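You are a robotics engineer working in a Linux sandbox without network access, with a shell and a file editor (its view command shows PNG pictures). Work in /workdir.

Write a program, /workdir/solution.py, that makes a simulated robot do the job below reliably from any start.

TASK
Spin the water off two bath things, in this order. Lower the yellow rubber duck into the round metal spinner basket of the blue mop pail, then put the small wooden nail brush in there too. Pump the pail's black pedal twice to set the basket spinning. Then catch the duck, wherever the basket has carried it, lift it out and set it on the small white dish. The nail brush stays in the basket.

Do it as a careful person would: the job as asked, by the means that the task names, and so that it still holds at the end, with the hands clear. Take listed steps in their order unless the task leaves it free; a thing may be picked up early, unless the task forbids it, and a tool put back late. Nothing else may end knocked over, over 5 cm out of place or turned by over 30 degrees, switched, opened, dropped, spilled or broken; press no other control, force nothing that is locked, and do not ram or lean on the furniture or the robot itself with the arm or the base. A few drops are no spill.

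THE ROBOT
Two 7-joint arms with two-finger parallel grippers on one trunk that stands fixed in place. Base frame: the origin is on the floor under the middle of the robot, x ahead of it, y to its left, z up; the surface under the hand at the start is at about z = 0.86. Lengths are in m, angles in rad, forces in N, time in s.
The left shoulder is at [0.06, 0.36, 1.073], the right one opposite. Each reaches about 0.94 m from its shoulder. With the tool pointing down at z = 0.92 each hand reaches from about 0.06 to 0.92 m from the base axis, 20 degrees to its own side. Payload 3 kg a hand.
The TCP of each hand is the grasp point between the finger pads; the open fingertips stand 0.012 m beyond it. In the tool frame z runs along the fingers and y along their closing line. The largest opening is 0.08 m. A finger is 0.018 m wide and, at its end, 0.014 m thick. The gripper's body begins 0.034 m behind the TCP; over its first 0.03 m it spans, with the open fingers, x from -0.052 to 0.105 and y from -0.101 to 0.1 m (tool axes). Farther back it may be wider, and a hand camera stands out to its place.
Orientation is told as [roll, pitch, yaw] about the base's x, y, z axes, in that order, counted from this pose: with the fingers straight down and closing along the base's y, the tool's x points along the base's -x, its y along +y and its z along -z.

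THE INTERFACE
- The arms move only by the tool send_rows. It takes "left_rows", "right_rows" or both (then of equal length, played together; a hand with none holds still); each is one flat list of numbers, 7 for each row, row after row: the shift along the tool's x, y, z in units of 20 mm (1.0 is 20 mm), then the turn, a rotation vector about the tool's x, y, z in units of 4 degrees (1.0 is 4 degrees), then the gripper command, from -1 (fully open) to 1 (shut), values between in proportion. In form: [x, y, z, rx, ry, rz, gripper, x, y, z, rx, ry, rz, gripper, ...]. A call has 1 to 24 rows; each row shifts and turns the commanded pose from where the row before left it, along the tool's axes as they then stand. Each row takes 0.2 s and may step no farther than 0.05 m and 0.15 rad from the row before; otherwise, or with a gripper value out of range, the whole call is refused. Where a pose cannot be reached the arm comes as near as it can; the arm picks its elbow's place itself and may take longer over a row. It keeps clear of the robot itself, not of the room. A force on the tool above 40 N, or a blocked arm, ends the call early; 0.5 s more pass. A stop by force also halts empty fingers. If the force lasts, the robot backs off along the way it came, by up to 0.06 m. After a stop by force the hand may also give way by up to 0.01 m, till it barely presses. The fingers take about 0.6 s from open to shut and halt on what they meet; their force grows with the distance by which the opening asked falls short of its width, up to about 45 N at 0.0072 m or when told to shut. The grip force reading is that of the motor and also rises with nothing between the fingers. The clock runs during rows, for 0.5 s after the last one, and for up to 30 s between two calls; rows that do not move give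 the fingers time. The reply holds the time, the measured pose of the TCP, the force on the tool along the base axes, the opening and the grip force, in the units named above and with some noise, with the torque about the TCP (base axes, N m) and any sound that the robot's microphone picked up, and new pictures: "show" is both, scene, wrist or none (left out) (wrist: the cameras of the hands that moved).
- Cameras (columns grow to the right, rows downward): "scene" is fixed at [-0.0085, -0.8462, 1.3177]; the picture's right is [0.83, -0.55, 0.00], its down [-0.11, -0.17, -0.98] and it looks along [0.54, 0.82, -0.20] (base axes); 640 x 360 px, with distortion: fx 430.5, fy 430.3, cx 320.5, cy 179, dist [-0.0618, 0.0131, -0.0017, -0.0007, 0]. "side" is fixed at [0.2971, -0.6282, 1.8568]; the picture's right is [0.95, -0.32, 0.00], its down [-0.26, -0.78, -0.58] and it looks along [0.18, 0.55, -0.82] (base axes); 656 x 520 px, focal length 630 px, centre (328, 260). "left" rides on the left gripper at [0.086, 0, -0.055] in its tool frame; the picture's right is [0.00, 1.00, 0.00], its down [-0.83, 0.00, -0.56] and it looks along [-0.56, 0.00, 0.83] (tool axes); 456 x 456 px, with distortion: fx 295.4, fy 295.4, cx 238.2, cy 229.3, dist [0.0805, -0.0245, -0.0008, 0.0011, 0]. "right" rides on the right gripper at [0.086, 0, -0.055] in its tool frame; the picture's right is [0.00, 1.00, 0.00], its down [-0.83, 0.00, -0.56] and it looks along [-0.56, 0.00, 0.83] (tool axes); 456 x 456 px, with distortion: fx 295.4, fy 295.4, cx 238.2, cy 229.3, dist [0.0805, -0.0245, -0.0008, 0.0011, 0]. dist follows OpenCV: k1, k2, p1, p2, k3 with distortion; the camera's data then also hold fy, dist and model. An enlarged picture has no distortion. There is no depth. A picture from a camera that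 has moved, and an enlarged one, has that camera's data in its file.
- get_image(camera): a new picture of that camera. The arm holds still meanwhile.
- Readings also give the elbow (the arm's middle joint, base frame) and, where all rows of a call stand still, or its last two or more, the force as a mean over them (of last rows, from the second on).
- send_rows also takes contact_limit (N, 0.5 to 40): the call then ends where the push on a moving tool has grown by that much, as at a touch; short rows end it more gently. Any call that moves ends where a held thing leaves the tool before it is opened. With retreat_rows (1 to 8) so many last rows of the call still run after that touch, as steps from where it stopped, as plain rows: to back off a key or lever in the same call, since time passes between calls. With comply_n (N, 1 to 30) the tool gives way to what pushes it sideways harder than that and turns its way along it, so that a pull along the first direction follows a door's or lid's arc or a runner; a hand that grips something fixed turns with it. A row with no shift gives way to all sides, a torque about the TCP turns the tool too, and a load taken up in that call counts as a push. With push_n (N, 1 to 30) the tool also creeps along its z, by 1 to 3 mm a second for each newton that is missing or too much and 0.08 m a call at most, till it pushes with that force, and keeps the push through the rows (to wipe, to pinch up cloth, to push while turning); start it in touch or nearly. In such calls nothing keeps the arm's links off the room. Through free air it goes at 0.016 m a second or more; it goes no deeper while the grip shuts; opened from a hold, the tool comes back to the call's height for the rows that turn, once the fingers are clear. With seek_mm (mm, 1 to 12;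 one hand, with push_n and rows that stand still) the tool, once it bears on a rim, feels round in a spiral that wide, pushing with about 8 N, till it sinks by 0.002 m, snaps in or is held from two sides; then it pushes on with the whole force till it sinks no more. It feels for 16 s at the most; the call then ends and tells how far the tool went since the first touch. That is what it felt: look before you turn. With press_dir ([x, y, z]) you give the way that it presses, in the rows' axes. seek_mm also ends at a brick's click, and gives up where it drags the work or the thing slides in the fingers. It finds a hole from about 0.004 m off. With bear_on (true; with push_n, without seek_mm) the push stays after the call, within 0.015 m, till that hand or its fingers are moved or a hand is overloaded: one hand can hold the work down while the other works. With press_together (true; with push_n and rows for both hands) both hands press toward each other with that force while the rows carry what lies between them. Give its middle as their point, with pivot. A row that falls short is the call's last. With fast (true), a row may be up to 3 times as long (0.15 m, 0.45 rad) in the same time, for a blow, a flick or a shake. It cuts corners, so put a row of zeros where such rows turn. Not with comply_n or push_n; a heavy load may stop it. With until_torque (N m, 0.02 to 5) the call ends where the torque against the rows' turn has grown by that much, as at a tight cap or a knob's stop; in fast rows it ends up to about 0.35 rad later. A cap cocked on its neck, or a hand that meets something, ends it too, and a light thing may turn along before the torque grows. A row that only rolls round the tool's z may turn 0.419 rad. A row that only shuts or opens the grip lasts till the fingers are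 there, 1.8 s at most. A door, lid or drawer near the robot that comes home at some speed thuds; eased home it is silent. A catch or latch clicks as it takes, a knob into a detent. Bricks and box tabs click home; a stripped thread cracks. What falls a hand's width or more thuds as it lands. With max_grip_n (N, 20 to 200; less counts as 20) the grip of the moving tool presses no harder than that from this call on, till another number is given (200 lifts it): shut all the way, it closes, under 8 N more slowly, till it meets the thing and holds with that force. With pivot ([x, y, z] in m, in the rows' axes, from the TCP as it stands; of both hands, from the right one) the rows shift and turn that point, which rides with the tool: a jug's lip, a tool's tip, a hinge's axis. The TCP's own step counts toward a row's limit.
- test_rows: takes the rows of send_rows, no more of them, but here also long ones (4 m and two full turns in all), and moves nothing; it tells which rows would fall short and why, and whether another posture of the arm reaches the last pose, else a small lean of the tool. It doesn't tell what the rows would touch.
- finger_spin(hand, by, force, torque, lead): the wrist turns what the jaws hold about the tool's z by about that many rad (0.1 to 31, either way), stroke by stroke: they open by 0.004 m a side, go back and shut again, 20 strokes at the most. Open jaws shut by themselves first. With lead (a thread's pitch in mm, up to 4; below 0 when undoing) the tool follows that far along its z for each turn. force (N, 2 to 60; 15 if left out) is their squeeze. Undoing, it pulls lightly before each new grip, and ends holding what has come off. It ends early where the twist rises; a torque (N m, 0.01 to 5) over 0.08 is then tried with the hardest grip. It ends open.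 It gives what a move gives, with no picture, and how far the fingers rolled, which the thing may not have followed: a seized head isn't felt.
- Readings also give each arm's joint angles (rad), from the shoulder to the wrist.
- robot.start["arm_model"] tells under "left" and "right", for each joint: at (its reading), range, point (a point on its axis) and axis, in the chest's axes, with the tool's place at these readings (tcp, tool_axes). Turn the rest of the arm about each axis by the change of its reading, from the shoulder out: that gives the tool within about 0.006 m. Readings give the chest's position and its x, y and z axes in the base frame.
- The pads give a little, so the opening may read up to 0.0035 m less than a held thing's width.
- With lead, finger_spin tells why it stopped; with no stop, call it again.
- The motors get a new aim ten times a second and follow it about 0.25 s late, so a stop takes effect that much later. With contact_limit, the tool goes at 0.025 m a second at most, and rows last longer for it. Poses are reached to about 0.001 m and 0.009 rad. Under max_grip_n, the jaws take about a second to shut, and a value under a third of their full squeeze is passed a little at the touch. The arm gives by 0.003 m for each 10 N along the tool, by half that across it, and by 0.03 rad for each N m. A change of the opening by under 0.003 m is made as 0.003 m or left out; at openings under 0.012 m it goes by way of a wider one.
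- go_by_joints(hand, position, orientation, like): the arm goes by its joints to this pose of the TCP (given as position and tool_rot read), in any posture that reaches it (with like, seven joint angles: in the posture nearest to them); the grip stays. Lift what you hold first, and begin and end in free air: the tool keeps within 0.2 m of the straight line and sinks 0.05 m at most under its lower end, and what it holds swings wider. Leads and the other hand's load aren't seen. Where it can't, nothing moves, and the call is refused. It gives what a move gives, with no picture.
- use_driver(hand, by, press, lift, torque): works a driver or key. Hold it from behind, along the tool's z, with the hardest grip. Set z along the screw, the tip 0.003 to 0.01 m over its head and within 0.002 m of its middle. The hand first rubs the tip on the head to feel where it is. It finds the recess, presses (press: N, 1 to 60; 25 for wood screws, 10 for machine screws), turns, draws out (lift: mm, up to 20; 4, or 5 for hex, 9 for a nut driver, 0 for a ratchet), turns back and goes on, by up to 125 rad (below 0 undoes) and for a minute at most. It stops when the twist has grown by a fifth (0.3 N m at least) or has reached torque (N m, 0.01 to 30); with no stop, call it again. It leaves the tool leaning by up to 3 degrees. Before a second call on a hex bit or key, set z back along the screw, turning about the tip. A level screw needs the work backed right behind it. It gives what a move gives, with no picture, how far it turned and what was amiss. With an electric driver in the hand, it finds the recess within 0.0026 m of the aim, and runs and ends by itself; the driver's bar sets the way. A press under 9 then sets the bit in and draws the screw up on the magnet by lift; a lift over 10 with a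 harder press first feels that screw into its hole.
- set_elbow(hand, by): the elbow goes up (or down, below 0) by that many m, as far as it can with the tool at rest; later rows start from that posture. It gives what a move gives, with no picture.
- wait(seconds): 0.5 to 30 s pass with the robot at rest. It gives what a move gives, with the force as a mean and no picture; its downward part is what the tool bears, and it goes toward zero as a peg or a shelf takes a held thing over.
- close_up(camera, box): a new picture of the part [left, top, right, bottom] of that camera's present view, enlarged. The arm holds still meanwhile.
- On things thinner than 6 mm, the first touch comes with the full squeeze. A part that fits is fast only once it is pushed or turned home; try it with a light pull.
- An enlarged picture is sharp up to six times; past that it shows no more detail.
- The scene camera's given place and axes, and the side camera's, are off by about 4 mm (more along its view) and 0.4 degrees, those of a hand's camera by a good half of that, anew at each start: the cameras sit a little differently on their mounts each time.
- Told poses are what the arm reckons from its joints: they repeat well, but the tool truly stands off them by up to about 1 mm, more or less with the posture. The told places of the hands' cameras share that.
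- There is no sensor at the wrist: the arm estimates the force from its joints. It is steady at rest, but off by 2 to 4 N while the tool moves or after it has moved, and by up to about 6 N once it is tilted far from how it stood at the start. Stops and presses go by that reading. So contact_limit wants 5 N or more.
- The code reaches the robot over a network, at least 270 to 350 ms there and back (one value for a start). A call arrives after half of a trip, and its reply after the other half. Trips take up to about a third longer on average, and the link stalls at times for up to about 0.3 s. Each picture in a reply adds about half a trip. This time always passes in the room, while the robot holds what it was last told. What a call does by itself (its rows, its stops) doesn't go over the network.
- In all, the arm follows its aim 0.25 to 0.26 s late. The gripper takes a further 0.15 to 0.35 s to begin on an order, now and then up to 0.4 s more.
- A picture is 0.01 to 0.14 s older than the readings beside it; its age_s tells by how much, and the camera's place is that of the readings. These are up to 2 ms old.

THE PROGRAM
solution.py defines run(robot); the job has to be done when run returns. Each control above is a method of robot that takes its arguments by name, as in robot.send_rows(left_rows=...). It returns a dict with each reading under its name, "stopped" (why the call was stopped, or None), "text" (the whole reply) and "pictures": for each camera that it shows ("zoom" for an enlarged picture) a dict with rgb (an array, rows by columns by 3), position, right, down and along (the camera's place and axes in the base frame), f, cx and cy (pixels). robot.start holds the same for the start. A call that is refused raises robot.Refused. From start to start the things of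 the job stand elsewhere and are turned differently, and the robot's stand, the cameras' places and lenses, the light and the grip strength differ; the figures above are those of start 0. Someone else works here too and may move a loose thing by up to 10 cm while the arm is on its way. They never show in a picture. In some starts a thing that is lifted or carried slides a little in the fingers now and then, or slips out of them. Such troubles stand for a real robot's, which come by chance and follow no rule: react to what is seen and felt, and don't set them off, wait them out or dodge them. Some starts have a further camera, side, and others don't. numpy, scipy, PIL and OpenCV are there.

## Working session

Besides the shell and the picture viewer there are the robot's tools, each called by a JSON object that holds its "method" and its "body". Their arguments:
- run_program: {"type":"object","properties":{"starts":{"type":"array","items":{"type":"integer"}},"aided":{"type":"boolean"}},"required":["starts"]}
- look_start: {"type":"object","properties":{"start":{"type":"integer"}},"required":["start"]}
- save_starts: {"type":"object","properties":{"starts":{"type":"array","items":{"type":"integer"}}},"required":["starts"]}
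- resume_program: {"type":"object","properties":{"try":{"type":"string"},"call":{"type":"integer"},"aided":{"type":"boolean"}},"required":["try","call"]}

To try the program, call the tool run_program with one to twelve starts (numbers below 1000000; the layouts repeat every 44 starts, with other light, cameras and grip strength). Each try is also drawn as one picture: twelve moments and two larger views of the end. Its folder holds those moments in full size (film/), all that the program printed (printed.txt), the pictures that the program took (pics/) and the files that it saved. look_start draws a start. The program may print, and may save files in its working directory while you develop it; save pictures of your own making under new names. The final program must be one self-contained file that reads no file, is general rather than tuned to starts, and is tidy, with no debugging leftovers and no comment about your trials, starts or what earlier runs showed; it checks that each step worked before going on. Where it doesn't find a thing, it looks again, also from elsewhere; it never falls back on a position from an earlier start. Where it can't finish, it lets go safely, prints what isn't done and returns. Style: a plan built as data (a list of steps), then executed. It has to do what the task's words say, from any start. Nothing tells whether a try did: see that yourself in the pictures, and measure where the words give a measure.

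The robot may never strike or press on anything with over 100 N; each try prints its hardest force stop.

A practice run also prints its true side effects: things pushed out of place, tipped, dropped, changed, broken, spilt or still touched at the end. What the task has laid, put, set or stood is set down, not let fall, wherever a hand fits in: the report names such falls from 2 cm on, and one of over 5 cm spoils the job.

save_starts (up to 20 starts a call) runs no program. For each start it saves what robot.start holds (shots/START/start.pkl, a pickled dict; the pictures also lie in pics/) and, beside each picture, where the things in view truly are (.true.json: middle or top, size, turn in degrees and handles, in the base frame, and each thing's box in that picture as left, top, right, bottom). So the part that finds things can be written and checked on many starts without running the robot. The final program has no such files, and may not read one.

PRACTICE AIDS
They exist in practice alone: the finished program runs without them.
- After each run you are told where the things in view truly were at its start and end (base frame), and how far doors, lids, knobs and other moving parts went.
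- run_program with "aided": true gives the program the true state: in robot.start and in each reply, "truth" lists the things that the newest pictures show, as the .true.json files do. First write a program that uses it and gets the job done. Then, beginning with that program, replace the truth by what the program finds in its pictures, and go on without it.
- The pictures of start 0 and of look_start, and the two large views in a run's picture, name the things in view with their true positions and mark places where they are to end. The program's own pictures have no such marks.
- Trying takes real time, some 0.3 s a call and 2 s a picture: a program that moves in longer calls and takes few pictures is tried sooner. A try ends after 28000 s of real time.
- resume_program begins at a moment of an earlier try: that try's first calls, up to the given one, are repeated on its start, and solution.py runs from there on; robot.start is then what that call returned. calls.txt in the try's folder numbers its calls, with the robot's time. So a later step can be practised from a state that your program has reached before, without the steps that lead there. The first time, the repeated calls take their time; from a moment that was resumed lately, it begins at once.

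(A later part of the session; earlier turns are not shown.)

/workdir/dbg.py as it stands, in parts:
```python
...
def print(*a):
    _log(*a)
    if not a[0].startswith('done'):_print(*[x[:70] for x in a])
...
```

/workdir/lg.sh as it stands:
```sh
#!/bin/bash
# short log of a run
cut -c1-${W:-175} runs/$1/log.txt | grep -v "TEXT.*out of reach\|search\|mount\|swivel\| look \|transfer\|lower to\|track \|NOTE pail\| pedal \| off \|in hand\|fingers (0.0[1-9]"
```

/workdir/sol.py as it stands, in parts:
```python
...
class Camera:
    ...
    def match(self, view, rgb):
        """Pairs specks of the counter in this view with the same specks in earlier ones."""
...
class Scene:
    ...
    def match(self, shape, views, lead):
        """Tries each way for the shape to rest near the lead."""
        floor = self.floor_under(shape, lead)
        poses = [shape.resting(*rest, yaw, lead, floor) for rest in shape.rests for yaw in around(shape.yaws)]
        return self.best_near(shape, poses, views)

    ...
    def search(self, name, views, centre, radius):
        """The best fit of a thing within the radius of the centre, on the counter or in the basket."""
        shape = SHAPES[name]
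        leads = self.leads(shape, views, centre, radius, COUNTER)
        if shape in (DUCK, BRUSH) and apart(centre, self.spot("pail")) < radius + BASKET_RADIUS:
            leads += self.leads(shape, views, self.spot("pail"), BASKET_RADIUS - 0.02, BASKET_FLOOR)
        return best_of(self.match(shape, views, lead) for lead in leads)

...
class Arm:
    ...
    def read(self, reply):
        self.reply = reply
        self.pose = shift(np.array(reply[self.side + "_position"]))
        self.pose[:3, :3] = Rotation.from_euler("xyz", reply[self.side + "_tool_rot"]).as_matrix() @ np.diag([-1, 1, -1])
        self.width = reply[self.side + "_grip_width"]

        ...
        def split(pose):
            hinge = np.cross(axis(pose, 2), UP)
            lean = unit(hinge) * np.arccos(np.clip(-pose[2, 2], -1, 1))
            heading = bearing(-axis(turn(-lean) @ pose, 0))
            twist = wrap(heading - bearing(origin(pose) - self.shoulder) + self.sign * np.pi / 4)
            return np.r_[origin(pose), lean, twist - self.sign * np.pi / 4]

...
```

View /workdir/runs/028_start3/film.png

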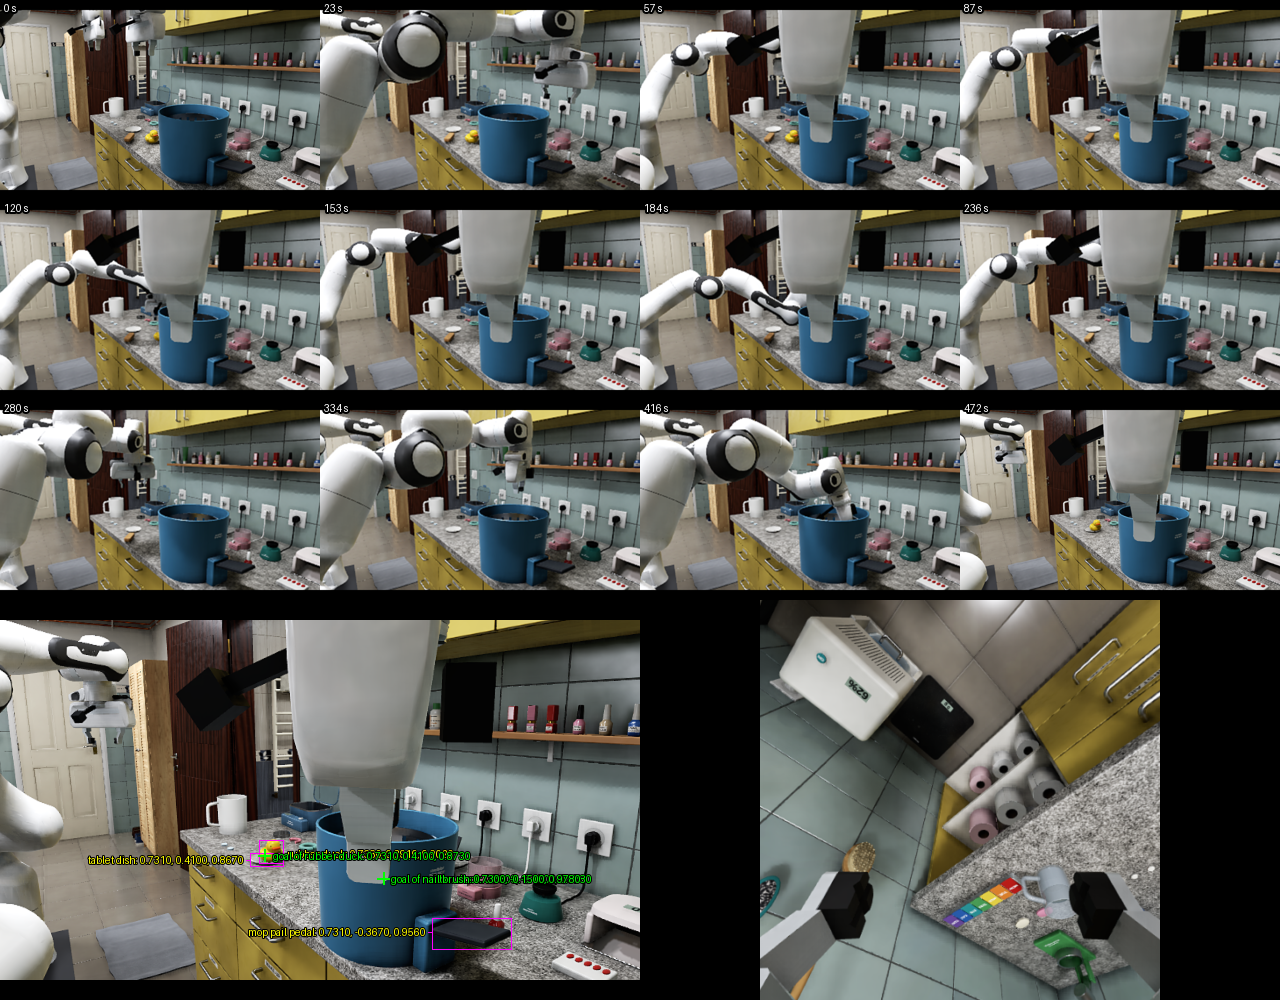

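```bash
cd /workdir && cat runs/028_start3/printed.txt | cut -c1-300; cat pics.py; cat dbg.py; python3 pics.py 028_start3
```

```text
lower the duck into the basket: the duck is no longer where it was; tr
lower the duck into the basket: stopped in row 6 (left hand): the held
lower the duck into the basket: stopped in row 5 (left hand): the held
set the duck on the dish: stopped in row 18 (right hand): the held thi
"""pics.py run x y z r : sheet of the pictures taken near a camera position, or pics.py run n1 n2..."""
import sys,json,glob,cv2,numpy as np
r='runs/'+sys.argv[1]+'/pics/'
fs=sorted(glob.glob(r+'*.png'))
if len(sys.argv)==2:
    print(' '.join('%s%s(%.2f %.2f %.2f)'%(f[-12:].split('/')[-1].lstrip('s/')[:3] if 0 else f.split('/')[-1][:3],f.split('/')[-1][4],*json.load(open(f[:-4]+'.json'))['position']) for f in fs));sys.exit()
ims=[]
for n in sys.argv[2:]:
    f=glob.glob(r+'%03d_*.png'%int(n))[0];im=cv2.resize(cv2.imread(f),(456,456));cv2.putText(im,str(n),(5,25),0,0.9,(0,0,255),2);ims.append(im)
while len(ims)%3:ims.append(ims[0]*0)
cv2.imwrite('view/a.png',np.vstack([np.hstack(ims[i:i+3]) for i in range(0,len(ims),3)]))


# ======== debug tail
import time as _time, functools as _ft
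_T={'t':0.0,'truth':{},'calls':0}
_NAMES={'duck':('rubber duck','yaw'),'brush':('nail brush','yaw'),'dish':('tablet dish','yaw'),'pail':('mop spinner basket','top'),'pedal':('mop pail pedal','pivot'),'spin':('mop spinner basket','now')}
_print=print
def _log(*a):
    with open('log.txt','a') as f:_print(*a,file=f)
def print(*a):
    _log(*a)
    if not a[0].startswith('done'):_print(*[x[:70] for x in a])
def _p(*a): _log('%6.1f #%d'%(_T['t'],_T['calls']),*a)
def _take(rep):
    if 't' in rep:_T['t']=rep['t']
    tr=rep.get('truth')
    if tr:
        tr=tr['things'] if isinstance(tr,dict) else tr
        for k,(n,f) in _NAMES.items():
            for x in tr:
                if x['name']==n and f in x:_T['truth'][k]=x
def _err(shape,pose):
    if pose is None:return 'none'
    name=[k for k,v in SHAPES.items() if v is shape][0]
    o=origin(pose);yaw=np.degrees(bearing(axis(pose,0)))
    s='%s (%.3f %.3f %.3f) yaw %.0f up %.2f'%(name,*o,yaw,pose[2,2])
    x=_T['truth'].get(name)
    if x:
        if name=='pedal':s+=' ERR yaw %.1f'%np.degrees(wrap(np.radians(yaw)-bearing(np.array(x['axis']))+np.pi/2))
        else:
            c=np.array(x['top' if name=='pail' else 'centre'])
            me=placed(pose,np.array([[0,0,0.0375 if name=='duck' else 0]]))[0]
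            s+=' ERR %.1f %.1f'%tuple((me-c)[:2]*1e3)
            if name in GRIPS:
                m=360 if name=='duck' else 180
                s+=' %.1f yaw %.0f tilt %s'%((me-c)[2]*1e3,(yaw-x['yaw']+m/2)%m-m/2,x['tilt'])
    return s
def _wrap(cls,name,after):
    f=getattr(cls,name)
    @_ft.wraps(f)
    def g(self,*a,**k):
        t0=_time.process_time();r=f(self,*a,**k);after(self,a,k,r,_time.process_time()-t0);return r
    setattr(cls,name,g)
def _desc(c):
    if c is None or c.arm is None:return 'None'
    a=c.arm
    return '%s c%.1f (%.3f %.3f %.3f) head %.0f lean %.2f span %.2f tw %.1f op %.3f'%(a.side,c.cost,*origin(c.tool),np.degrees(bearing(-axis(c.tool,0))),np.arccos(min(1,-c.tool[2,2])),a.span(c.tool),a.twist(c.tool),c.opening)
_wrap(Scene,'search',lambda s,a,k,r,dt:_p(' search %.2f'%r.score,_err(SHAPES[a[0]],r.pose),'%d views %.1fs'%(len(a[1]),dt)))
_wrap(Scene,'track',lambda s,a,k,r,dt:_p(' track %.2f'%r.score,_err(SHAPES[a[0]],r.pose)))
_wrap(Scene,'track_in_hand',lambda s,a,k,r,dt:_p(' in hand %.2f'%r.score,_err(SHAPES[a[0]],r.pose),'held',origin(np.linalg.inv(a[1])@r.pose).round(4)))
_wrap(Scene,'search_pedal',lambda s,a,k,r,dt:_p(' pedal %.2f'%r.score,_err(PEDAL,r.pose)))
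_wrap(Scene,'note',lambda s,a,k,r,dt:_p('NOTE',_err(SHAPES[a[0]],a[1]),'score %.2f'%s.contrast(SHAPES[a[0]],a[1],[v for _,v in _T['job'].fresh[-2:]])[0],'edge %.0f %.3f'%(np.degrees(bearing(s.counter.inward)),s.counter.depth(s.spot('pail')))))
_wrap(Planner,'outlook',lambda s,a,k,r,dt:_p(' look',a[0].round(2),_desc(r)))
_wrap(Planner,'next_move',lambda s,a,k,r,dt:_p('MOVE',a,_desc(r[0]),'aside',r[1] and r[1].side,'held',origin(r[0].held).round(3),'%.1fs'%dt))
_wrap(Planner,'pedal_press',lambda s,a,k,r,dt:_p('PRESS',_desc(r)))
_wrap(Job,'choose_setting',lambda s,a,k,r,dt:_p(' setting',_desc(r),'aside',s.onward and s.onward.side,'thing',(origin(r.thing)-s.scene.spot(a[0])).round(3)))
def _legs(s,a,k,r,dt):
    _p(' haul',' '.join('%d:d%.2f,r%.2f,z%.2f'%(len(l),s.scene.counter.depth(origin(l[-1])),apart(origin(l[-1]),s.scene.spot('pail')),origin(l[-1])[2]) for l in r),'%.1fs'%dt)
_wrap(Planner,'haul',_legs)
_wrap(Job,'lower',lambda s,a,k,r,dt:_p(' lower to %.3f left %.4f'%(a[1],origin(s.arm.pose)[2]-origin(a[0])[2]-a[1])))
_wrap(Planner,'transfer',lambda s,a,k,r,dt:_p('  transfer',a[:2],[x.side for x in a[2:]],'%.1f'%r[0],_desc(r[1]),'>',_desc(r[2])))
_wrap(Camera,'calibrate',lambda s,a,k,r,dt:_p('  mount',(origin(s.mount)*1e3).round(1),(Rotation.from_matrix(s.mount[:3,:3]).as_rotvec()*1e3).round(1),len(s.matches),sum(len(m[1]) for m in s.matches),'%.1fs'%dt) if s.matches else 0)
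_wrap(Arm,'set_fingers',lambda s,a,k,r,dt:_p(' fingers',a,s.width,s.reply[s.side+'_grip_force']))
class _Robot:
    def __init__(s,r):s._r=r;s.start=r.start;s.Refused=r.Refused;_take(r.start)
    def __getattr__(s,n):
        f=getattr(s._r,n)
        def g(**k):
            _T['calls']+=1;r=f(**k);_take(r)
            if r.get('stopped'):_p('  STOP',r['stopped'][:110])
            for l in r['text'].split('\n'):
                if l and not l.startswith(('taken','stops so','t:','left_','right_','chest','left joints allow','right joints allow','stopped')):_p('  TEXT',l[:200])
            return r
        return g
_follow=Arm.follow
def _f(self,poses,**k):
    r=_follow(self,poses,**k)
    if len(poses):
        e=np.linalg.inv(poses[-1])@self.pose;a=Rotation.from_matrix(e[:3,:3]).magnitude()
        if length(origin(e))>0.003 or a>0.02:_p('  off',self.side,((origin(self.pose)-origin(poses[-1]))*1e3).round(1),'%.3f'%a,'span %.3f tw %.2f'%(self.span(poses[-1]),self.twist(poses[-1])),self.reply[self.side+'_joint angles'],self.reply[self.side+'_contact_force'])
        w=self.wrist(self.pose)[0];sp=length(w-self.shoulder);ch=unit(w-self.shoulder);el=np.array(self.reply[self.side+'_elbow'])-self.shoulder
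        ac=unit(np.cross(ch,UP));sw=np.degrees(np.arctan2(el@ac,el@np.cross(ac,ch)))
        if abs(sw)>35 or (origin(self.pose)[2]<1.12 and abs(sw)>18):_p('  swivel %.0f'%sw,self.side,self.reply[self.side+'_joint angles'],self.reply[self.side+'_contact_force'])
    return r
Arm.follow=_f
_init=Job.__init__
def _i(self,robot):_T['job']=self;_init(self,robot)
Job.__init__=_i
_run=run
def run(robot):
    _run(_Robot(robot))
    _p('END cpu %.0f'%_time.process_time(),'spin',_T['truth'].get('spin',{}).get('now'))
000l(0.36 0.19 1.41) 000r(0.42 -0.15 1.38) 000s(0.16 -0.78 1.30) 000s(0.77 -0.59 1.83) 002l(0.50 -0.09 1.21) 004l(0.72 0.08 1.21) 008r(0.65 -0.37 1.25) 010r(0.73 -0.45 1.25) 011r(0.56 0.12 1.21) 015l(0.64 0.46 1.25) 016l(0.56 0.33 1.25) 018l(0.71 0.33 1.25) 019l(0.80 0.24 1.25) 021l(0.66 0.25 1.25) 025l(0.71 0.25 1.04) 028l(0.66 0.10 1.25) 032l(0.83 0.16 1.26) 037l(0.72 0.11 1.04) 039l(0.72 0.10 0.97) 042l(0.72 0.10 1.00) 046l(0.81 0.11 1.22) 050l(0.81 0.19 1.25) 051l(0.67 0.20 1.22) 053l(0.65 0.02 1.22) 057l(0.80 0.05 0.99) 059l(0.80 0.04 0.92) 061l(0.80 0.05 0.95) 066l(0.57 0.04 1.24) 067l(0.70 0.25 1.24) 072l(0.82 0.05 1.05) 073l(0.82 0.04 0.98) 076l(0.83 0.05 1.01) 078l(0.76 -0.16 1.27) 082l(0.77 -0.16 1.12) 092r(0.61 -0.18 1.24) 093r(0.77 -0.22 1.25) 094r(0.57 0.03 1.22) 096r(0.41 0.20 1.22) 099r(0.55 0.17 0.99) 101r(0.55 0.17 0.92) 103r(0.55 0.17 0.94) 105r(0.69 -0.09 1.24) 109r(0.70 -0.10 1.11) 115r(0.69 -0.08 1.25) 116r(0.63 -0.21 1.24) 117r(0.65 -0.39 1.25) 118r(0.75 -0.45 1.25) 122r(0.73 -0.51 1.08) 131r(0.78 -0.21 1.25) 132r(0.78 -0.21 1.25) 133r(0.78 -0.21 1.25) 134r(0.80 -0.11 1.25) 137r(0.65 -0.24 1.24) 140r(0.69 -0.12 1.13) 144r(0.69 -0.13 1.09) 148r(0.51 0.08 1.22) 149r(0.50 0.15 1.21) 152l(0.67 0.46 1.25) 154r(0.61 -0.18 1.24) 155r(0.77 -0.22 1.25)
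```

```bash
cd /workdir && python3 pics.py 028_start3 28 32 42 50 51 53 57 66 67
```

```text
(no output)
```

View /workdir/view/a.png

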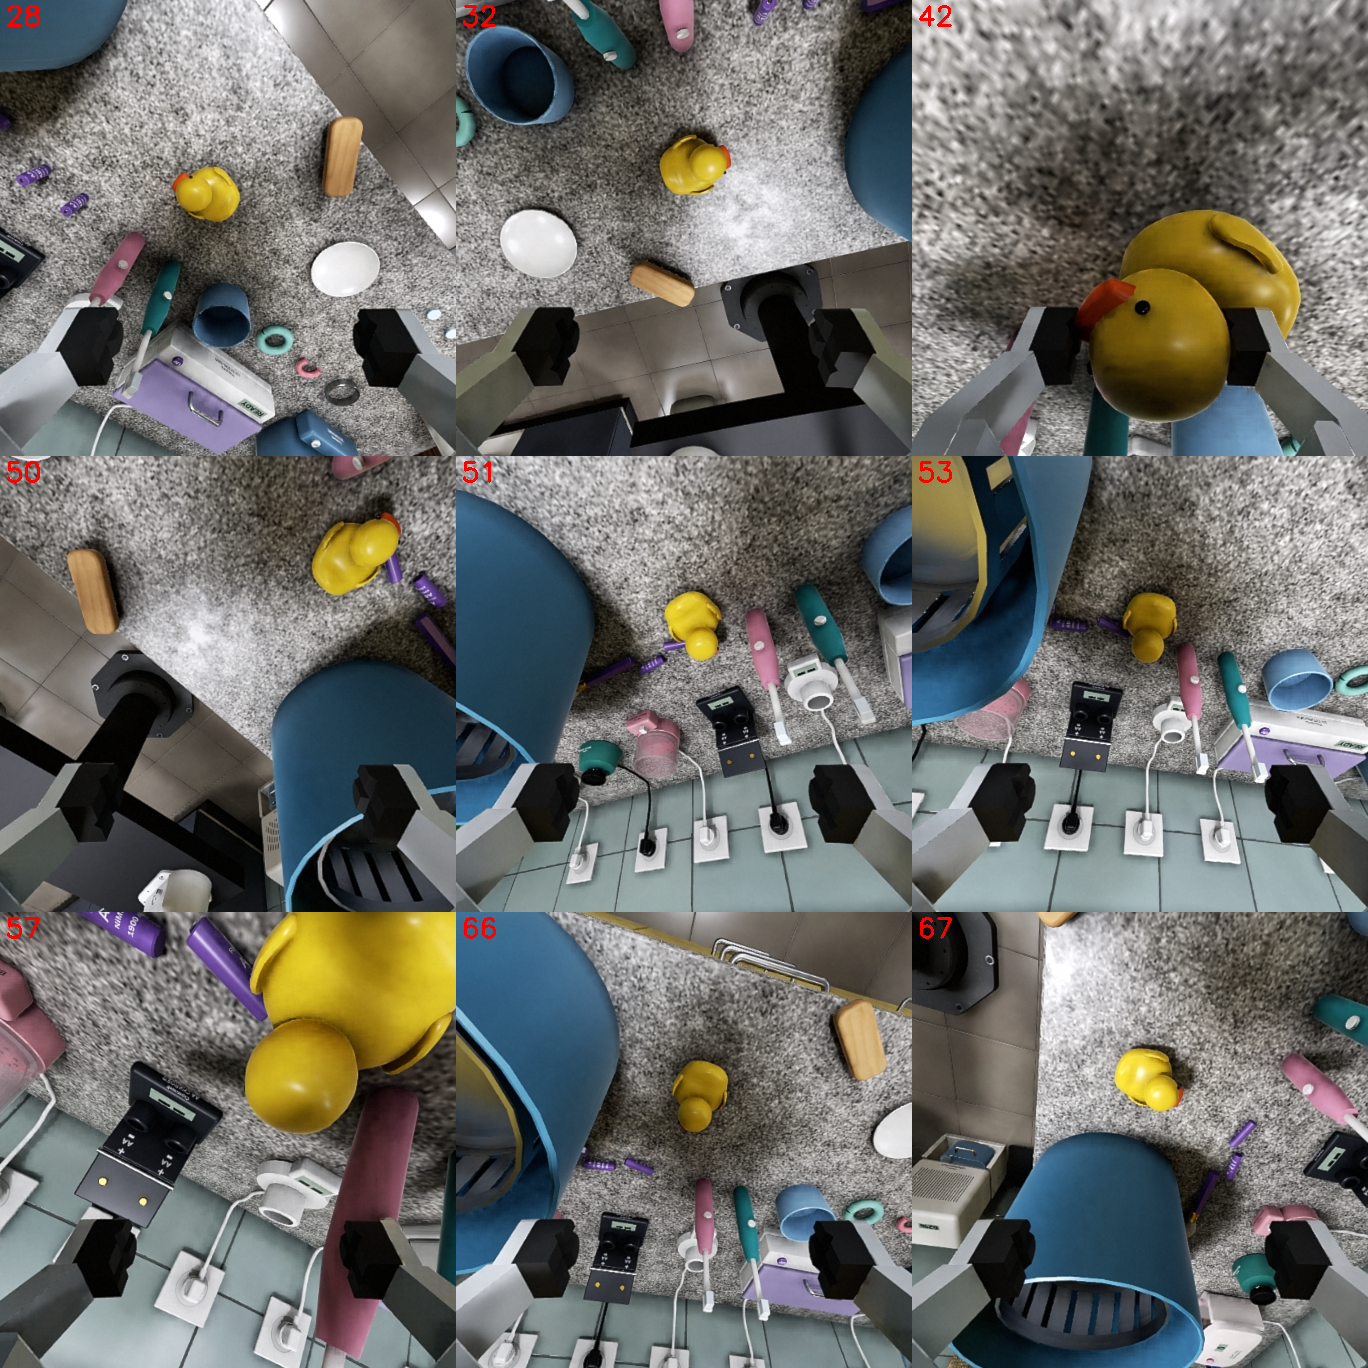

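```bash
cd /workdir && cat > t40.py <<'EOF'
import glob,re,sys
for d in sorted(glob.glob('runs/*/log.txt')):
    L=open(d).read().split('\n')
    out=[];cur=None;name=None
    for l in L:
        m=re.search(r"MOVE \('(\w+)', '(\w+)'\)",l)
        if m:name=m.group(1)[0]+'>'+m.group(2)[0]
        m=re.match(r'\s*([\d.]+) #\d+  fingers \(([\d.]+),\) ([\d.]+) ([\d.]+)',l)
        if m:
            if float(m.group(2))==0 and float(m.group(3))>0.02:
                cur=(float(m.group(1)),float(m.group(3)),float(m.group(4)))
            elif cur:
                out.append('%s w%.1f ok'%(name,cur[1]*1e3));cur=None
        m=re.match(r'\s*([\d.]+) #\d+   STOP stopped in row (\d+).*held thing left',l)
        if m and cur:
            out.append('%s w%.1f SLIP@%.0fs'%(name,cur[1]*1e3,float(m.group(1))-cur[0]));cur=None
    print(d.split('/')[1],'|'.join(out))
EOF
python3 t40.py
```

```text
026_start13 d>p w45.3 ok|b>p w35.7 ok|d>d w41.9 ok
026_start29 d>p w41.9 SLIP@4s|d>p w46.2 ok|d>p w41.9 ok|b>p w35.6 ok|d>d w41.6 SLIP@4s|d>d w45.9 ok
026_start35 d>p w41.6 ok|d>p w42.0 ok|b>p w35.4 SLIP@7s|b>p w35.6 ok
026_start40 d>p w41.8 ok|b>p w35.5 ok|d>d w42.0 ok
026_start8 d>p w47.5 ok|d>p w42.0 ok|b>p w35.4 ok|b>p w35.6 ok|d>d w42.0 ok
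026_start9 d>p w41.7 ok|b>p w35.4 ok|b>p w35.4 ok|d>d w47.1 ok
027_start0 d>p w42.2 ok|b>p w35.5 SLIP@6s|b>p w27.8 SLIP@2s|b>p w27.8 SLIP@4s|b>p w27.8 ok|d>d w42.2 ok|d>d w42.2 SLIP@4s|d>d w44.8 ok|d>d w46.6 ok|d>d w42.2 ok|d>d w42.2 ok|d>d w42.2 SLIP@4s|d>d w42.2 ok|d>d w47.7 ok
027_start13 d>p w46.0 ok|b>p w35.4 ok|d>d w41.6 ok|d>d w46.5 ok|d>d w47.6 ok|d>d w47.6 ok|d>d w42.1 ok|d>d w41.4 ok|d>d w46.5 ok|d>d w46.7 ok|d>d w41.6 ok
027_start35 d>p w41.6 ok|d>p w41.4 ok|b>p w35.4 ok|d>d w41.9 ok|d>d w47.5 ok|d>d w47.6 ok|d>d w46.5 ok|d>d w46.8 ok|d>d w47.5 ok|d>d w47.5 ok|d>d w47.6 ok
028_start19 d>p w47.6 ok|b>p w35.4 ok|d>d w42.1 ok
028_start23 d>p w46.4 ok|d>p w47.5 ok|b>p w35.6 SLIP@4s|b>p w33.8 ok|d>d w41.8 ok
028_start25 d>p w42.0 ok|d>p w42.0 ok|b>p w35.5 ok|d>d w45.1 ok
028_start3 d>p w47.6 SLIP@13s|d>p w41.1 SLIP@5s|d>p w42.0 ok|b>p w35.4 ok|d>d w47.3 SLIP@7s
028_start35 d>p w41.4 ok|d>p w47.0 ok|b>p w35.6 ok|d>d w46.2 ok
028_start9 d>p w46.5 ok|b>p w35.4 ok|b>p w35.7 ok|d>d w42.0 ok|d>d w42.0 ok
```

```bash
cd /workdir && W=200 ./lg.sh 028_start19 | tail -25; grep -n "in hand\|track\|lower to\|setting" runs/028_start19/log.txt | tail -22 | cut -c1-200
```

```text
 188.6 #45  haul 4:d0.13,r0.02,z1.19 0.0s
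 212.0 #54 NOTE brush (0.602 -0.169 0.995) yaw 137 up 1.00 ERR -0.4 0.6 -0.0 yaw 2 tilt 0 score 0.37 edge 0 0.138
done: put the brush into the basket
 212.0 #54 NOTE duck (0.657 -0.238 0.978) yaw 165 up 1.00 ERR -3.3 0.5 -0.5 yaw -0 tilt 0 score 0.41 edge 0 0.138
 212.0 #54 NOTE brush (0.602 -0.169 0.995) yaw 137 up 1.00 ERR -0.4 0.6 -0.0 yaw 2 tilt 0 score 0.37 edge 0 0.138
 237.7 #58 PRESS right c1.2 (0.629 -0.450 0.982) head 90 lean 0.30 span 0.51 tw 1.0 op 0.000
 282.8 #75 NOTE duck (0.635 -0.132 0.978) yaw 19 up 1.00 ERR -0.5 2.7 -0.5 yaw -3 tilt 1 score 0.42 edge 0 0.138
 282.8 #75 NOTE brush (0.652 -0.242 0.995) yaw -52 up 1.00 ERR -0.1 1.6 -0.0 yaw 0 tilt 0 score 0.51 edge 0 0.138
 282.8 #75 NOTE duck (0.635 -0.132 0.978) yaw 19 up 1.00 ERR -0.2 2.6 -0.5 yaw -3 tilt 1 score 0.49 edge 0 0.138
 282.8 #75 MOVE ('duck', 'dish') right c16.3 (0.647 -0.133 1.035) head 34 lean 0.63 span 0.51 tw -0.3 op 0.058 aside None held [ 0.033 -0.014  0.046] 2.4s
 303.2 #79   STOP stopped in row 3 (right hand): the force on the tool changed by as much as was asked; the commanded pose now l
set the duck on the dish: the hand met something on its way down; trying again
 315.4 #82 NOTE duck (0.635 -0.133 0.978) yaw 22 up 1.00 ERR -0.2 2.4 -0.5 yaw -0 tilt 1 score 0.48 edge 0 0.138
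 315.4 #82 MOVE ('duck', 'dish') right c15.3 (0.648 -0.136 1.039) head 67 lean 0.30 span 0.52 tw 0.1 op 0.063 aside None held [0.02  0.014 0.058] 2.5s
 335.5 #87  fingers (0.0,) 0.0421 16.2
 337.6 #88  setting right c0.8 (0.727 0.136 0.925) head 30 lean 0.30 span 0.69 tw -0.9 op 0.058 aside None thing [-0.     0.001  0.004]
 337.6 #88  haul 22:d0.16,r0.28,z0.97 3:d0.24,r0.35,z0.97 0.0s
 344.9 #90  setting right c0.8 (0.726 0.135 0.924) head 30 lean 0.30 span 0.69 tw -0.9 op 0.058 aside None thing [-0.001  0.001  0.005]
 344.9 #90  haul 2:d0.24,r0.35,z0.97 0.0s
 365.1 #99 NOTE duck (0.705 0.138 0.864) yaw -14 up 1.00 ERR -0.0 3.5 -3.5 yaw 0 tilt 16 score 0.52 edge 0 0.138
done: set the duck on the dish
 375.1 #101 NOTE brush (0.641 -0.247 0.995) yaw -67 up 1.00 ERR 0.7 2.5 -0.0 yaw 0 tilt 0 score 0.50 edge 0 0.138
done: leave the brush in the basket
done: take the hands away
 382.9 #103 END cpu 47 spin 3761.5
84: 177.3 #43  setting left c2.8 (0.611 -0.180 1.036) head 135 lean 0.15 span 0.67 tw -2.4 op 0.051 aside None thing [-0.03   0.03   0.153]
87: 188.6 #45  in hand 0.22 brush (0.612 -0.177 1.164) yaw -51 up 0.89 ERR 0.1 0.9 3.1 yaw -6 tilt 32 held [-0.0202 -0.0021  0.0207]
88: 188.6 #45  track 0.85 pail (0.628 -0.200 0.858) yaw 0 up 1.00 ERR -2.4 0.2
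89: 188.6 #45  setting left c2.6 (0.611 -0.180 1.036) head 135 lean 0.15 span 0.67 tw -2.4 op 0.051 aside None thing [-0.029  0.031  0.152]
93: 199.6 #48  lower to 0.020 left 0.0001
94: 201.6 #49  lower to -0.001 left 0.0019
124: 248.8 #61  lower to 0.070 left -0.0000
125: 248.8 #61  track 0.49 pedal (0.628 -0.200 0.860) yaw -90 up 1.00 ERR yaw 0.4
126: 252.5 #62  lower to 0.010 left -0.0001
153: 299.9 #78  lower to 0.070 left 0.0000
154: 299.9 #78  track 0.40 duck (0.635 -0.132 0.978) yaw 19 up 1.00 ERR -0.1 3.4 -0.5 yaw -3 tilt 1
170: 327.6 #85  lower to 0.070 left 0.0006
171: 327.6 #85  track 0.27 duck (0.634 -0.131 0.978) yaw 21 up 1.00 ERR -0.8 4.0 -0.5 yaw -1 tilt 1
172: 331.7 #86  lower to 0.000 left 0.0001
174: 337.6 #88  in hand 0.16 duck (0.633 -0.134 1.002) yaw 16 up 1.00 ERR -0.6 9.0 -4.7 yaw -7 tilt 20 held [0.018  0.0159 0.0576]
175: 337.6 #88  setting right c0.8 (0.727 0.136 0.925) head 30 lean 0.30 span 0.69 tw -0.9 op 0.058 aside None thing [-0.     0.001  0.004]
177: 344.9 #90  in hand 0.20 duck (0.720 0.153 0.908) yaw -23 up 1.00 ERR 5.8 9.6 -7.2 yaw -7 tilt 30 held [0.0163 0.0167 0.0576]
178: 344.9 #90  track 0.53 dish (0.720 0.148 0.860) yaw -1 up 1.00 ERR -0.2 0.7
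179: 344.9 #90  setting right c0.8 (0.726 0.135 0.924) head 30 lean 0.30 span 0.69 tw -0.9 op 0.058 aside None thing [-0.001  0.001  0.005]
182: 350.0 #93  lower to 0.020 left -0.0003
183: 350.0 #93  track 0.49 dish (0.720 0.148 0.860) yaw 0 up 1.00 ERR -0.1 1.0
184: 352.1 #94  lower to -0.001 left 0.0006
```

```bash
cd /workdir && cat > t41.py <<'EOF'
"""duck pose relative to the basket before and after the spin"""
import glob,re,sys,numpy as np
def w(a):return (a+180)%360-180
for d in sorted(glob.glob('runs/*/log.txt')):
    if len(sys.argv)>1 and not any(d.split('/')[1].startswith(a) for a in sys.argv[1:]):continue
    L=open(d).read().split('\n')
    pail=None;last={};before=None;after=None;pressed=False;cost=None
    for l in L:
        m=re.search(r"NOTE (\w+) \(([-\d.]+) ([-\d.]+) ([-\d.]+)\) yaw (-?\d+)",l)
        if m:
            last[m.group(1)]=np.array([float(x) for x in m.groups()[1:]])
        if 'PRESS' in l and not pressed:
            pressed=True;before=dict(last)
        m=re.search(r"MOVE \('duck', 'dish'\) (\w+) c([\d.]+)",l)
        if m and pressed and after is None:
            after=dict(last);cost=m.group(2)
    if before and after:
        s=''
        for st in (before,after):
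            for n in ('duck','brush'):
                v=st[n][:2]-st['pail'][:2];b=np.degrees(np.arctan2(v[1],v[0]))
                if n=='duck':b0=b;s+=' duck r%.3f askew %4.0f'%(np.hypot(*v),w(st[n][3]-b-180))
                else:s+=' brush r%.3f at %4.0f ang %3.0f |'%(np.hypot(*v),w(b-b0),(st[n][3]-b)%180)
        print(d.split('/')[1].ljust(12),s,'cost',cost)
EOF
python3 t41.py; ls runs | head -3; ls old* 2>/dev/null | head
```

```text
026_start13   duck r0.086 askew   71 brush r0.034 at -157 ang  14 | duck r0.052 askew   10 brush r0.070 at  133 ang  90 | cost 0.4
026_start29   duck r0.049 askew    1 brush r0.048 at -178 ang 169 | duck r0.057 askew   10 brush r0.051 at -169 ang 174 | cost 0.5
026_start40   duck r0.056 askew   -1 brush r0.032 at  144 ang 177 | duck r0.057 askew   -1 brush r0.074 at   87 ang  87 | cost 0.5
026_start8    duck r0.043 askew   -0 brush r0.049 at  170 ang   2 | duck r0.057 askew    2 brush r0.048 at -176 ang   6 | cost 1.2
026_start9    duck r0.054 askew   -2 brush r0.047 at  162 ang   3 | duck r0.056 askew    4 brush r0.048 at  162 ang   5 | cost 3.0
028_start19   duck r0.048 askew   38 brush r0.040 at -177 ang   7 | duck r0.067 askew  115 brush r0.049 at -145 ang   9 | cost 16.3
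028_start23   duck r0.045 askew  -40 brush r0.044 at  180 ang  19 | duck r0.057 askew  -41 brush r0.047 at  176 ang  34 | cost 2.8
028_start25   duck r0.050 askew  -26 brush r0.031 at -138 ang 177 | duck r0.056 askew   -8 brush r0.071 at -177 ang  88 | cost 1.4
028_start3    duck r0.045 askew   29 brush r0.051 at  168 ang 171 | duck r0.062 askew   73 brush r0.050 at -166 ang 172 | cost 2.2
028_start35   duck r0.046 askew   25 brush r0.034 at  147 ang 174 | duck r0.056 askew   33 brush r0.073 at   92 ang  92 | cost 1.0
028_start9    duck r0.049 askew  -24 brush r0.039 at -148 ang 179 | duck r0.057 askew  -14 brush r0.048 at -148 ang   5 | cost 0.7
004_start1
005_start1
006_start0
```

```bash
cd /workdir && grep -n "BERTH\|hindrance" -A1 runs/026_start9/solution.py | head -60; grep -n "floor == BASKET_FLOOR and shape is DUCK" -A5 runs/026_start9/solution.py; cat ed.py
```

```text
852:BERTH = 0.049   # from the middle of the basket to the duck with its tail at the wall
853-LEANS = tool_pose(0.0, *np.meshgrid(PITCHES, ROLLS, indexing="ij"))
--
1095:    def hindrance(self):
1096-        """For twelve places of the duck in the basket, what it adds to the cost for the brush."""
--
1102:        for index, duck in enumerate(middle @ turn(UP, around(12) + np.pi) @ shift(-BERTH * AHEAD)):
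1103-            with self.scene.supposing("duck", duck):
--
1137:            costs += 200 * abs(apart(centres, goal) - BERTH) + askew + 6 * ramp(askew, 0.2, 0.9)
1138:            costs += np.interp(bearing(centres - goal), around(12), self.hindrance, period=2 * np.pi)
1139-        elif onward and shape is BRUSH:
1134:        if floor == BASKET_FLOOR and shape is DUCK:
1135-            # Tail to the wall: the spin then leaves its head near the middle, and the brush has room.
1136-            askew = abs(wrap(bearing(goal - centres) - bearing(axis(things, 0))))
1137-            costs += 200 * abs(apart(centres, goal) - BERTH) + askew + 6 * ramp(askew, 0.2, 0.9)
1138-            costs += np.interp(bearing(centres - goal), around(12), self.hindrance, period=2 * np.pi)
1139-        elif onward and shape is BRUSH:
def sub(path, old, new):
    path='src/'+path+'.py' if '/' not in path and '.' not in path else path
    s=open(path).read()
    assert s.count(old)==1, (path, s.count(old), old)
    open(path,'w').write(s.replace(old,new))
def between(path, start, end, new):
    path='src/'+path+'.py'
    s=open(path).read()
    i=s.index(start);j=s.index(end,i+1) if end else len(s)
    open(path,'w').write(s[:i]+new+s[j:])
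```

```bash
cd /workdir && cat src/d_scene.py
```

```text
# ------------------------------------------------------------------------------- scene

class Counter:
    """The counter's front edge, and how high the other things on it stand."""

    CELL = 0.01
    LEVELS = 9      # what stands higher than so many cells counts as high as the pail
    CORNER = np.array([-0.1, -1.15, COUNTER])

    def __init__(self):
        self.cells = self.CORNER + self.CELL * np.moveaxis(np.mgrid[:135, :230, :1], 0, -1)[:, :, 0]
        self.levels = np.full(self.cells.shape[:2], self.LEVELS)
        self.seen = np.zeros(self.levels.shape, bool)
        self.clean = np.zeros(self.levels.shape, bool)   # seen bare from so near that small things show
        self.inward, self.edge, self.field = AHEAD, 0.0, None

    def depth(self, points):
        """How far the points lie behind the front edge."""
        return points @ self.inward - self.edge

    def carve(self, view):
        """Nothing stands in the way of a ray that ends on bare counter."""
        bare = view.sample("bare", self.cells)
        self.seen |= np.isfinite(bare)
        self.clean |= (bare > 0.9) & (length(self.cells - view.eye) < 0.52)
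        for level in reversed(range(self.LEVELS)):
            clear = view.sample("bare", self.cells + UP * level * self.CELL) > 0.9
            self.levels[clear & (self.levels > level)] = level
        self.revise()

    def clear(self, centre, radius):
        """Takes a thing of the job out of the map."""
        under = apart(self.cells, centre) < radius
        self.levels[under], self.clean[under] = 0, True
        self.revise()

    def revise(self):
        """The counter runs along the longest straight border of its bare top."""
        self.field = None
        top = ndimage.binary_opening(self.levels == 0, np.ones((7, 7)))
        border = self.cells[top & ndimage.binary_dilation(self.seen & (self.levels > 0))]
        if len(border):
            inwards = ring(1.0, 0.0, 360)[abs(wrap(around(360))) < 1.2]
            votes = [np.convolve(np.bincount(((border @ inward + 2) / self.CELL).astype(int)), [1, 2, 1]).max()
                     for inward in inwards]
            self.inward = inwards[np.argmax(votes)]
            depths = self.cells[self.seen | top] @ self.inward
            order = np.argsort(depths)
            self.edge = depths[order][np.argmin(np.cumsum(top[self.seen | top][order] - 0.1))]

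    def room(self, points):
        """Distance from the points to whatever else stands on the counter."""
        if self.field is None:
            levels = np.where(self.levels < self.LEVELS, self.levels, (PAIL_RIM - COUNTER) / self.CELL)
            levels[(self.depth(self.cells) < 0.04) | (self.levels < 2)] = 0
            self.field = ndimage.distance_transform_edt(np.arange(36) >= levels[..., None]) * self.CELL
        index = np.moveaxis(points - self.CORNER, -1, 0) / self.CELL
        return ndimage.map_coordinates(self.field, index, order=1, mode="nearest") - self.CELL / 2

    def free_spots(self):
        """Places on bare counter with room for a thing."""
        roomy = ndimage.distance_transform_edt(self.clean) * self.CELL > 0.045
        spots = self.cells[::3, ::3][roomy[::3, ::3]]
        return spots[(self.depth(spots) > 0.07) & (self.depth(spots) < 0.25)]

    def lookouts(self, centre):
        """Places along the front of the counter, to both sides of the centre."""
        middle = centre * FLAT + (0.14 - self.depth(centre)) * self.inward + UP * COUNTER
        return middle + np.outer([-0.45, -0.25, 0.0, 0.25, 0.5, 0.7], np.cross(UP, self.inward))


class Scene:
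    """Where the things of the job are, and how to find them in views."""

    SLACK_IN_HAND = (0.0015, 0.001, 0.0005, 0.03, 0.04, 0.15)
    SLACK_PROPPED = (0.01, 0.01, 0.004, 0.15, 0.15, 0.2)

    def __init__(self):
        self.counter = Counter()
        self.poses = {}

    def note(self, name, pose):
        self.poses[name] = moved_to(pose, origin(pose) * FLAT + UP * COUNTER) if name == "pail" else pose
        self.counter.clear(self.spot(name), SHAPES[name].radius + 0.02)

    @contextmanager
    def supposing(self, name, pose):
        before, self.poses[name] = self.poses[name], pose
        yield
        self.poses[name] = before

    def spot(self, name):
        return SHAPES[name].centre(self.poses[name])

    def in_pail(self, point):
        return apart(point, self.spot("pail")) < PAIL_MOUTH

    def floor_under(self, shape, point):
        if shape not in (DUCK, BRUSH):
            return COUNTER
        if self.in_pail(point):
            return BASKET_FLOOR
        return DISH_FLOOR if "dish" in self.poses and apart(point, self.spot("dish")) < 0.03 else COUNTER

    def behind_pail(self, eye, points):
        """Which points the pail or its basket hides from the eye."""
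        if "pail" not in self.poses:
            return np.zeros((eye - points).shape[:-1], bool)
        centre, rays = self.spot("pail"), eye - points

        def rising_to(height):
            return points + rays * np.clip((height - points[..., 2:]) / np.maximum(rays[..., 2:], 1e-3), 0, 1)

        run = (rising_to(PAIL_RIM) - points) * FLAT
        share = np.clip(dot(centre - points, run) / (dot(run, run) + 1e-9), 0, 1)
        wall = PAIL_FOOT + (PAIL_RADIUS - PAIL_FOOT) * share + 0.003
        from_outside = apart(points + share[..., None] * run, centre) < wall
        from_inside = (apart(points + run, centre) > PAIL_MOUTH - 0.003) | (
            (points[..., 2] < BASKET_RIM - 0.005) & (apart(rising_to(BASKET_RIM), centre) > BASKET_RADIUS - 0.003))
        return np.where(apart(points, centre) < PAIL_FOOT - 0.01, from_inside, from_outside)

    def outlines(self, shape, pose, views):
        """The unhidden pieces of a shape's outline, as view, colour, points and normals."""
        for view in views:
            eye = view.eye
            for colour, points, normals in shape.outline(pose, eye):
                hidden = self.behind_pail(eye, points) & (shape is not PAIL)
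                for name in self.poses.keys() & {"duck", "brush"}:
                    if SHAPES[name] is not shape and apart(self.spot(name), origin(pose)) < 0.15:
                        hidden |= SHAPES[name].hides(self.poses[name], eye, points)
                if not hidden.all():
                    yield view, colour, points[~hidden], normals[~hidden]

    def contrast(self, shape, pose, views, offsets=np.zeros((1, 3)), width=0.002):
        """How much more of its colour lies inside the outline than outside, for each offset."""
        total, count = np.zeros((2, len(offsets)))
        for view, colour, points, normals in self.outlines(shape, pose, views):
            across = normals * max(width, 2.5 * view.pixel_size(origin(pose)))
            points = points + offsets[:, None]
            drop = view.sample(colour, points - across) - view.sample(colour, points + across)
            total += np.nansum(drop, axis=1)
            count += np.isfinite(drop).sum(axis=1)
        return shape.weight * total / (count + 10)

    def refine(self, shape, pose, views, slack=None, frame=None):
        """Draws the outline onto the nearest edges, as far as the slack in the frame's axes allows."""
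        frame = shift(origin(pose)) if frame is None else frame
        pivot, axes, drift = origin(frame), frame[:3, :3], np.zeros(6)
        # A seventh unknown takes up how much light and blur swell or shrink the outline.
        firmness = 1 / np.r_[slack or shape.slack, 0.002]
        for reach in (0.008, 0.006, 0.004, 0.003):
            rows, misses = [np.diag(firmness)], [-firmness * np.r_[drift, 0]]
            steps = np.linspace(-reach, reach, 17)
            for view, colour, points, normals in self.outlines(shape, pose, views):
                pixel = view.pixel_size(origin(pose))
                lines = points[:, None] + normals[:, None] * steps[:, None]
                across = normals[:, None] * max(1.2 * pixel, steps[1] - steps[0])
                drop = view.sample(colour, lines - across) - view.sample(colour, lines + across)
                seen = np.isfinite(drop).all(axis=1)
                drop, points, normals = np.maximum(drop[seen], 0), points[seen], normals[seen]
                votes = (drop * (1 - 0.5 * (steps / reach) ** 2)) ** 4 + 1e-12
                miss = votes @ steps / votes.sum(axis=1)
                trust = ramp(drop.max(axis=1), 0.05, 0.3) / np.hypot(1, 2.5 * miss / reach) / (0.002 + 2 * pixel)
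                levers = np.c_[normals @ axes, np.cross(points - pivot, normals) @ axes, np.ones(len(miss))]
                rows.append(levers * trust[:, None])
                misses.append(miss * trust)
            change = np.linalg.lstsq(np.vstack(rows), np.concatenate(misses), rcond=None)[0][:6]
            drift += change
            pose = shift(pivot + axes @ change[:3]) @ turn(axes @ change[3:]) @ shift(-pivot) @ pose
        return Fit(self.contrast(shape, pose, views)[0], pose)

    def slide(self, shape, pose, views):
        """The best of the poses that lie a few steps beside this one."""
        steps = np.arange(-5, 6) * shape.step
        offsets = np.c_[tuple(combinations(steps, steps, [0.0]))]
        scores = self.contrast(shape, pose, views, offsets, shape.step)
        return Fit(scores.max(), shift(offsets[scores.argmax()]) @ pose)

    def track(self, name, views):
        """Fits a resting thing close to where it was last seen."""
        return self.best_near(SHAPES[name], [self.poses[name]], views)

    def track_in_hand(self, name, tool, view):
        """Fits a held thing; that it has sunk or swung in the fingers has to fit clearly better."""
        shape, held = SHAPES[name], np.linalg.inv(tool) @ self.poses[name]
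        trials = []
        for swing, sink in zip(*combinations(np.arange(-2, 3) * 0.22, [0, 0.005, 0.01])):
            pose = tool @ turn(LEFT, swing) @ shift(sink * UP) @ held
            fit = self.refine(shape, pose, [view], self.SLACK_IN_HAND, tool)
            trials.append(Fit(fit.score * (0.65 if swing else 0.75 if sink else 1), fit.pose))
        return best_of(trials)

    def leads(self, shape, views, centre, radius, floor):
        """The places around the centre where a patch of the shape's colour has about its size."""
        cell = 0.005
        height, inner, outer = shape.core
        span = np.arange(-radius - shape.radius, radius + shape.radius, cell)
        x, y = np.meshgrid(span, span, indexing="ij")
        points = np.stack([x + centre[0], y + centre[1], np.full(x.shape, floor + height)], axis=-1)
        layers = np.array([view.sample(next(iter(shape.patches)), points) for view in views])
        possible = np.hypot(x, y) < radius
        if shape is not PAIL:
            layers[np.array([self.behind_pail(view.eye, points) for view in views])] = np.nan
            depth = self.counter.depth(points)
            possible &= (self.in_pail(points) == (floor == BASKET_FLOOR)) & (depth > -0.12) & (depth < 0.4)
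        colour = np.nansum(layers, axis=0) / (np.isfinite(layers).sum(axis=0) + 0.3)
        size = int((shape.radius + 0.025) / cell)
        spread = np.hypot(*np.mgrid[-size:size + 1, -size:size + 1]) * cell
        core, margin = (spread >= inner) & (spread <= outer), (spread > shape.radius) & (spread <= size * cell)
        merit = cv2.filter2D(colour, -1, core / core.sum() - 0.8 * margin / margin.sum()) * possible
        peaks = (merit == ndimage.maximum_filter(merit, 11)) & (merit > 0.08)
        return list(points[peaks][np.argsort(-merit[peaks])[:3]])

    def match(self, shape, views, lead):
        """Tries each way for the shape to rest near the lead."""
        floor = self.floor_under(shape, lead)
        poses = [shape.resting(*rest, yaw, lead, floor) for rest in shape.rests for yaw in around(shape.yaws)]
        return self.best_near(shape, poses, views)

    def examine(self, shape, views, lead):
        """The same, but a loose thing may also be propped on something, if that fits clearly better."""
        resting = self.match(shape, views, lead)
        if shape not in (DUCK, BRUSH):
            return resting
        floor, middle = self.floor_under(shape, lead) + 0.004, shift(shape.middle)
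        tips = middle @ turn(ring(1.0, 0.0, 4), 0.45) @ np.linalg.inv(middle)
        poses = [shape.resting(*shape.rests[0], yaw, lead, floor) @ tip
                 for yaw in around(shape.yaws) for tip in tips]
        propped = self.best_near(shape, poses, views, self.SLACK_PROPPED)
        return propped if 0.8 * propped.score > resting.score else resting

    def best_near(self, shape, poses, views, slack=None):
        trials = sorted((self.slide(shape, pose, views) for pose in poses), key=lambda fit: -fit.score)
        return best_of(self.refine(shape, fit.pose, views, slack) for fit in trials[:5])

    def search(self, name, views, centre, radius):
        """The best fit of a thing within the radius of the centre, on the counter or in the basket."""
        shape = SHAPES[name]
        leads = self.leads(shape, views, centre, radius, COUNTER)
        if shape in (DUCK, BRUSH) and apart(centre, self.spot("pail")) < radius + BASKET_RADIUS:
            leads += self.leads(shape, views, self.spot("pail"), BASKET_RADIUS - 0.02, BASKET_FLOOR)
        return best_of(self.match(shape, views, lead) for lead in leads)

    def search_pedal(self, views):
        """The best fit of the pedal, as a pose at the pail's foot that points along it."""
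        poses = shift(self.spot("pail")) @ turn(UP, around(120))
        rough = best_of(Fit(self.contrast(PEDAL, pose, views, width=0.006)[0], pose) for pose in poses)
        return self.refine(PEDAL, rough.pose, views)
```

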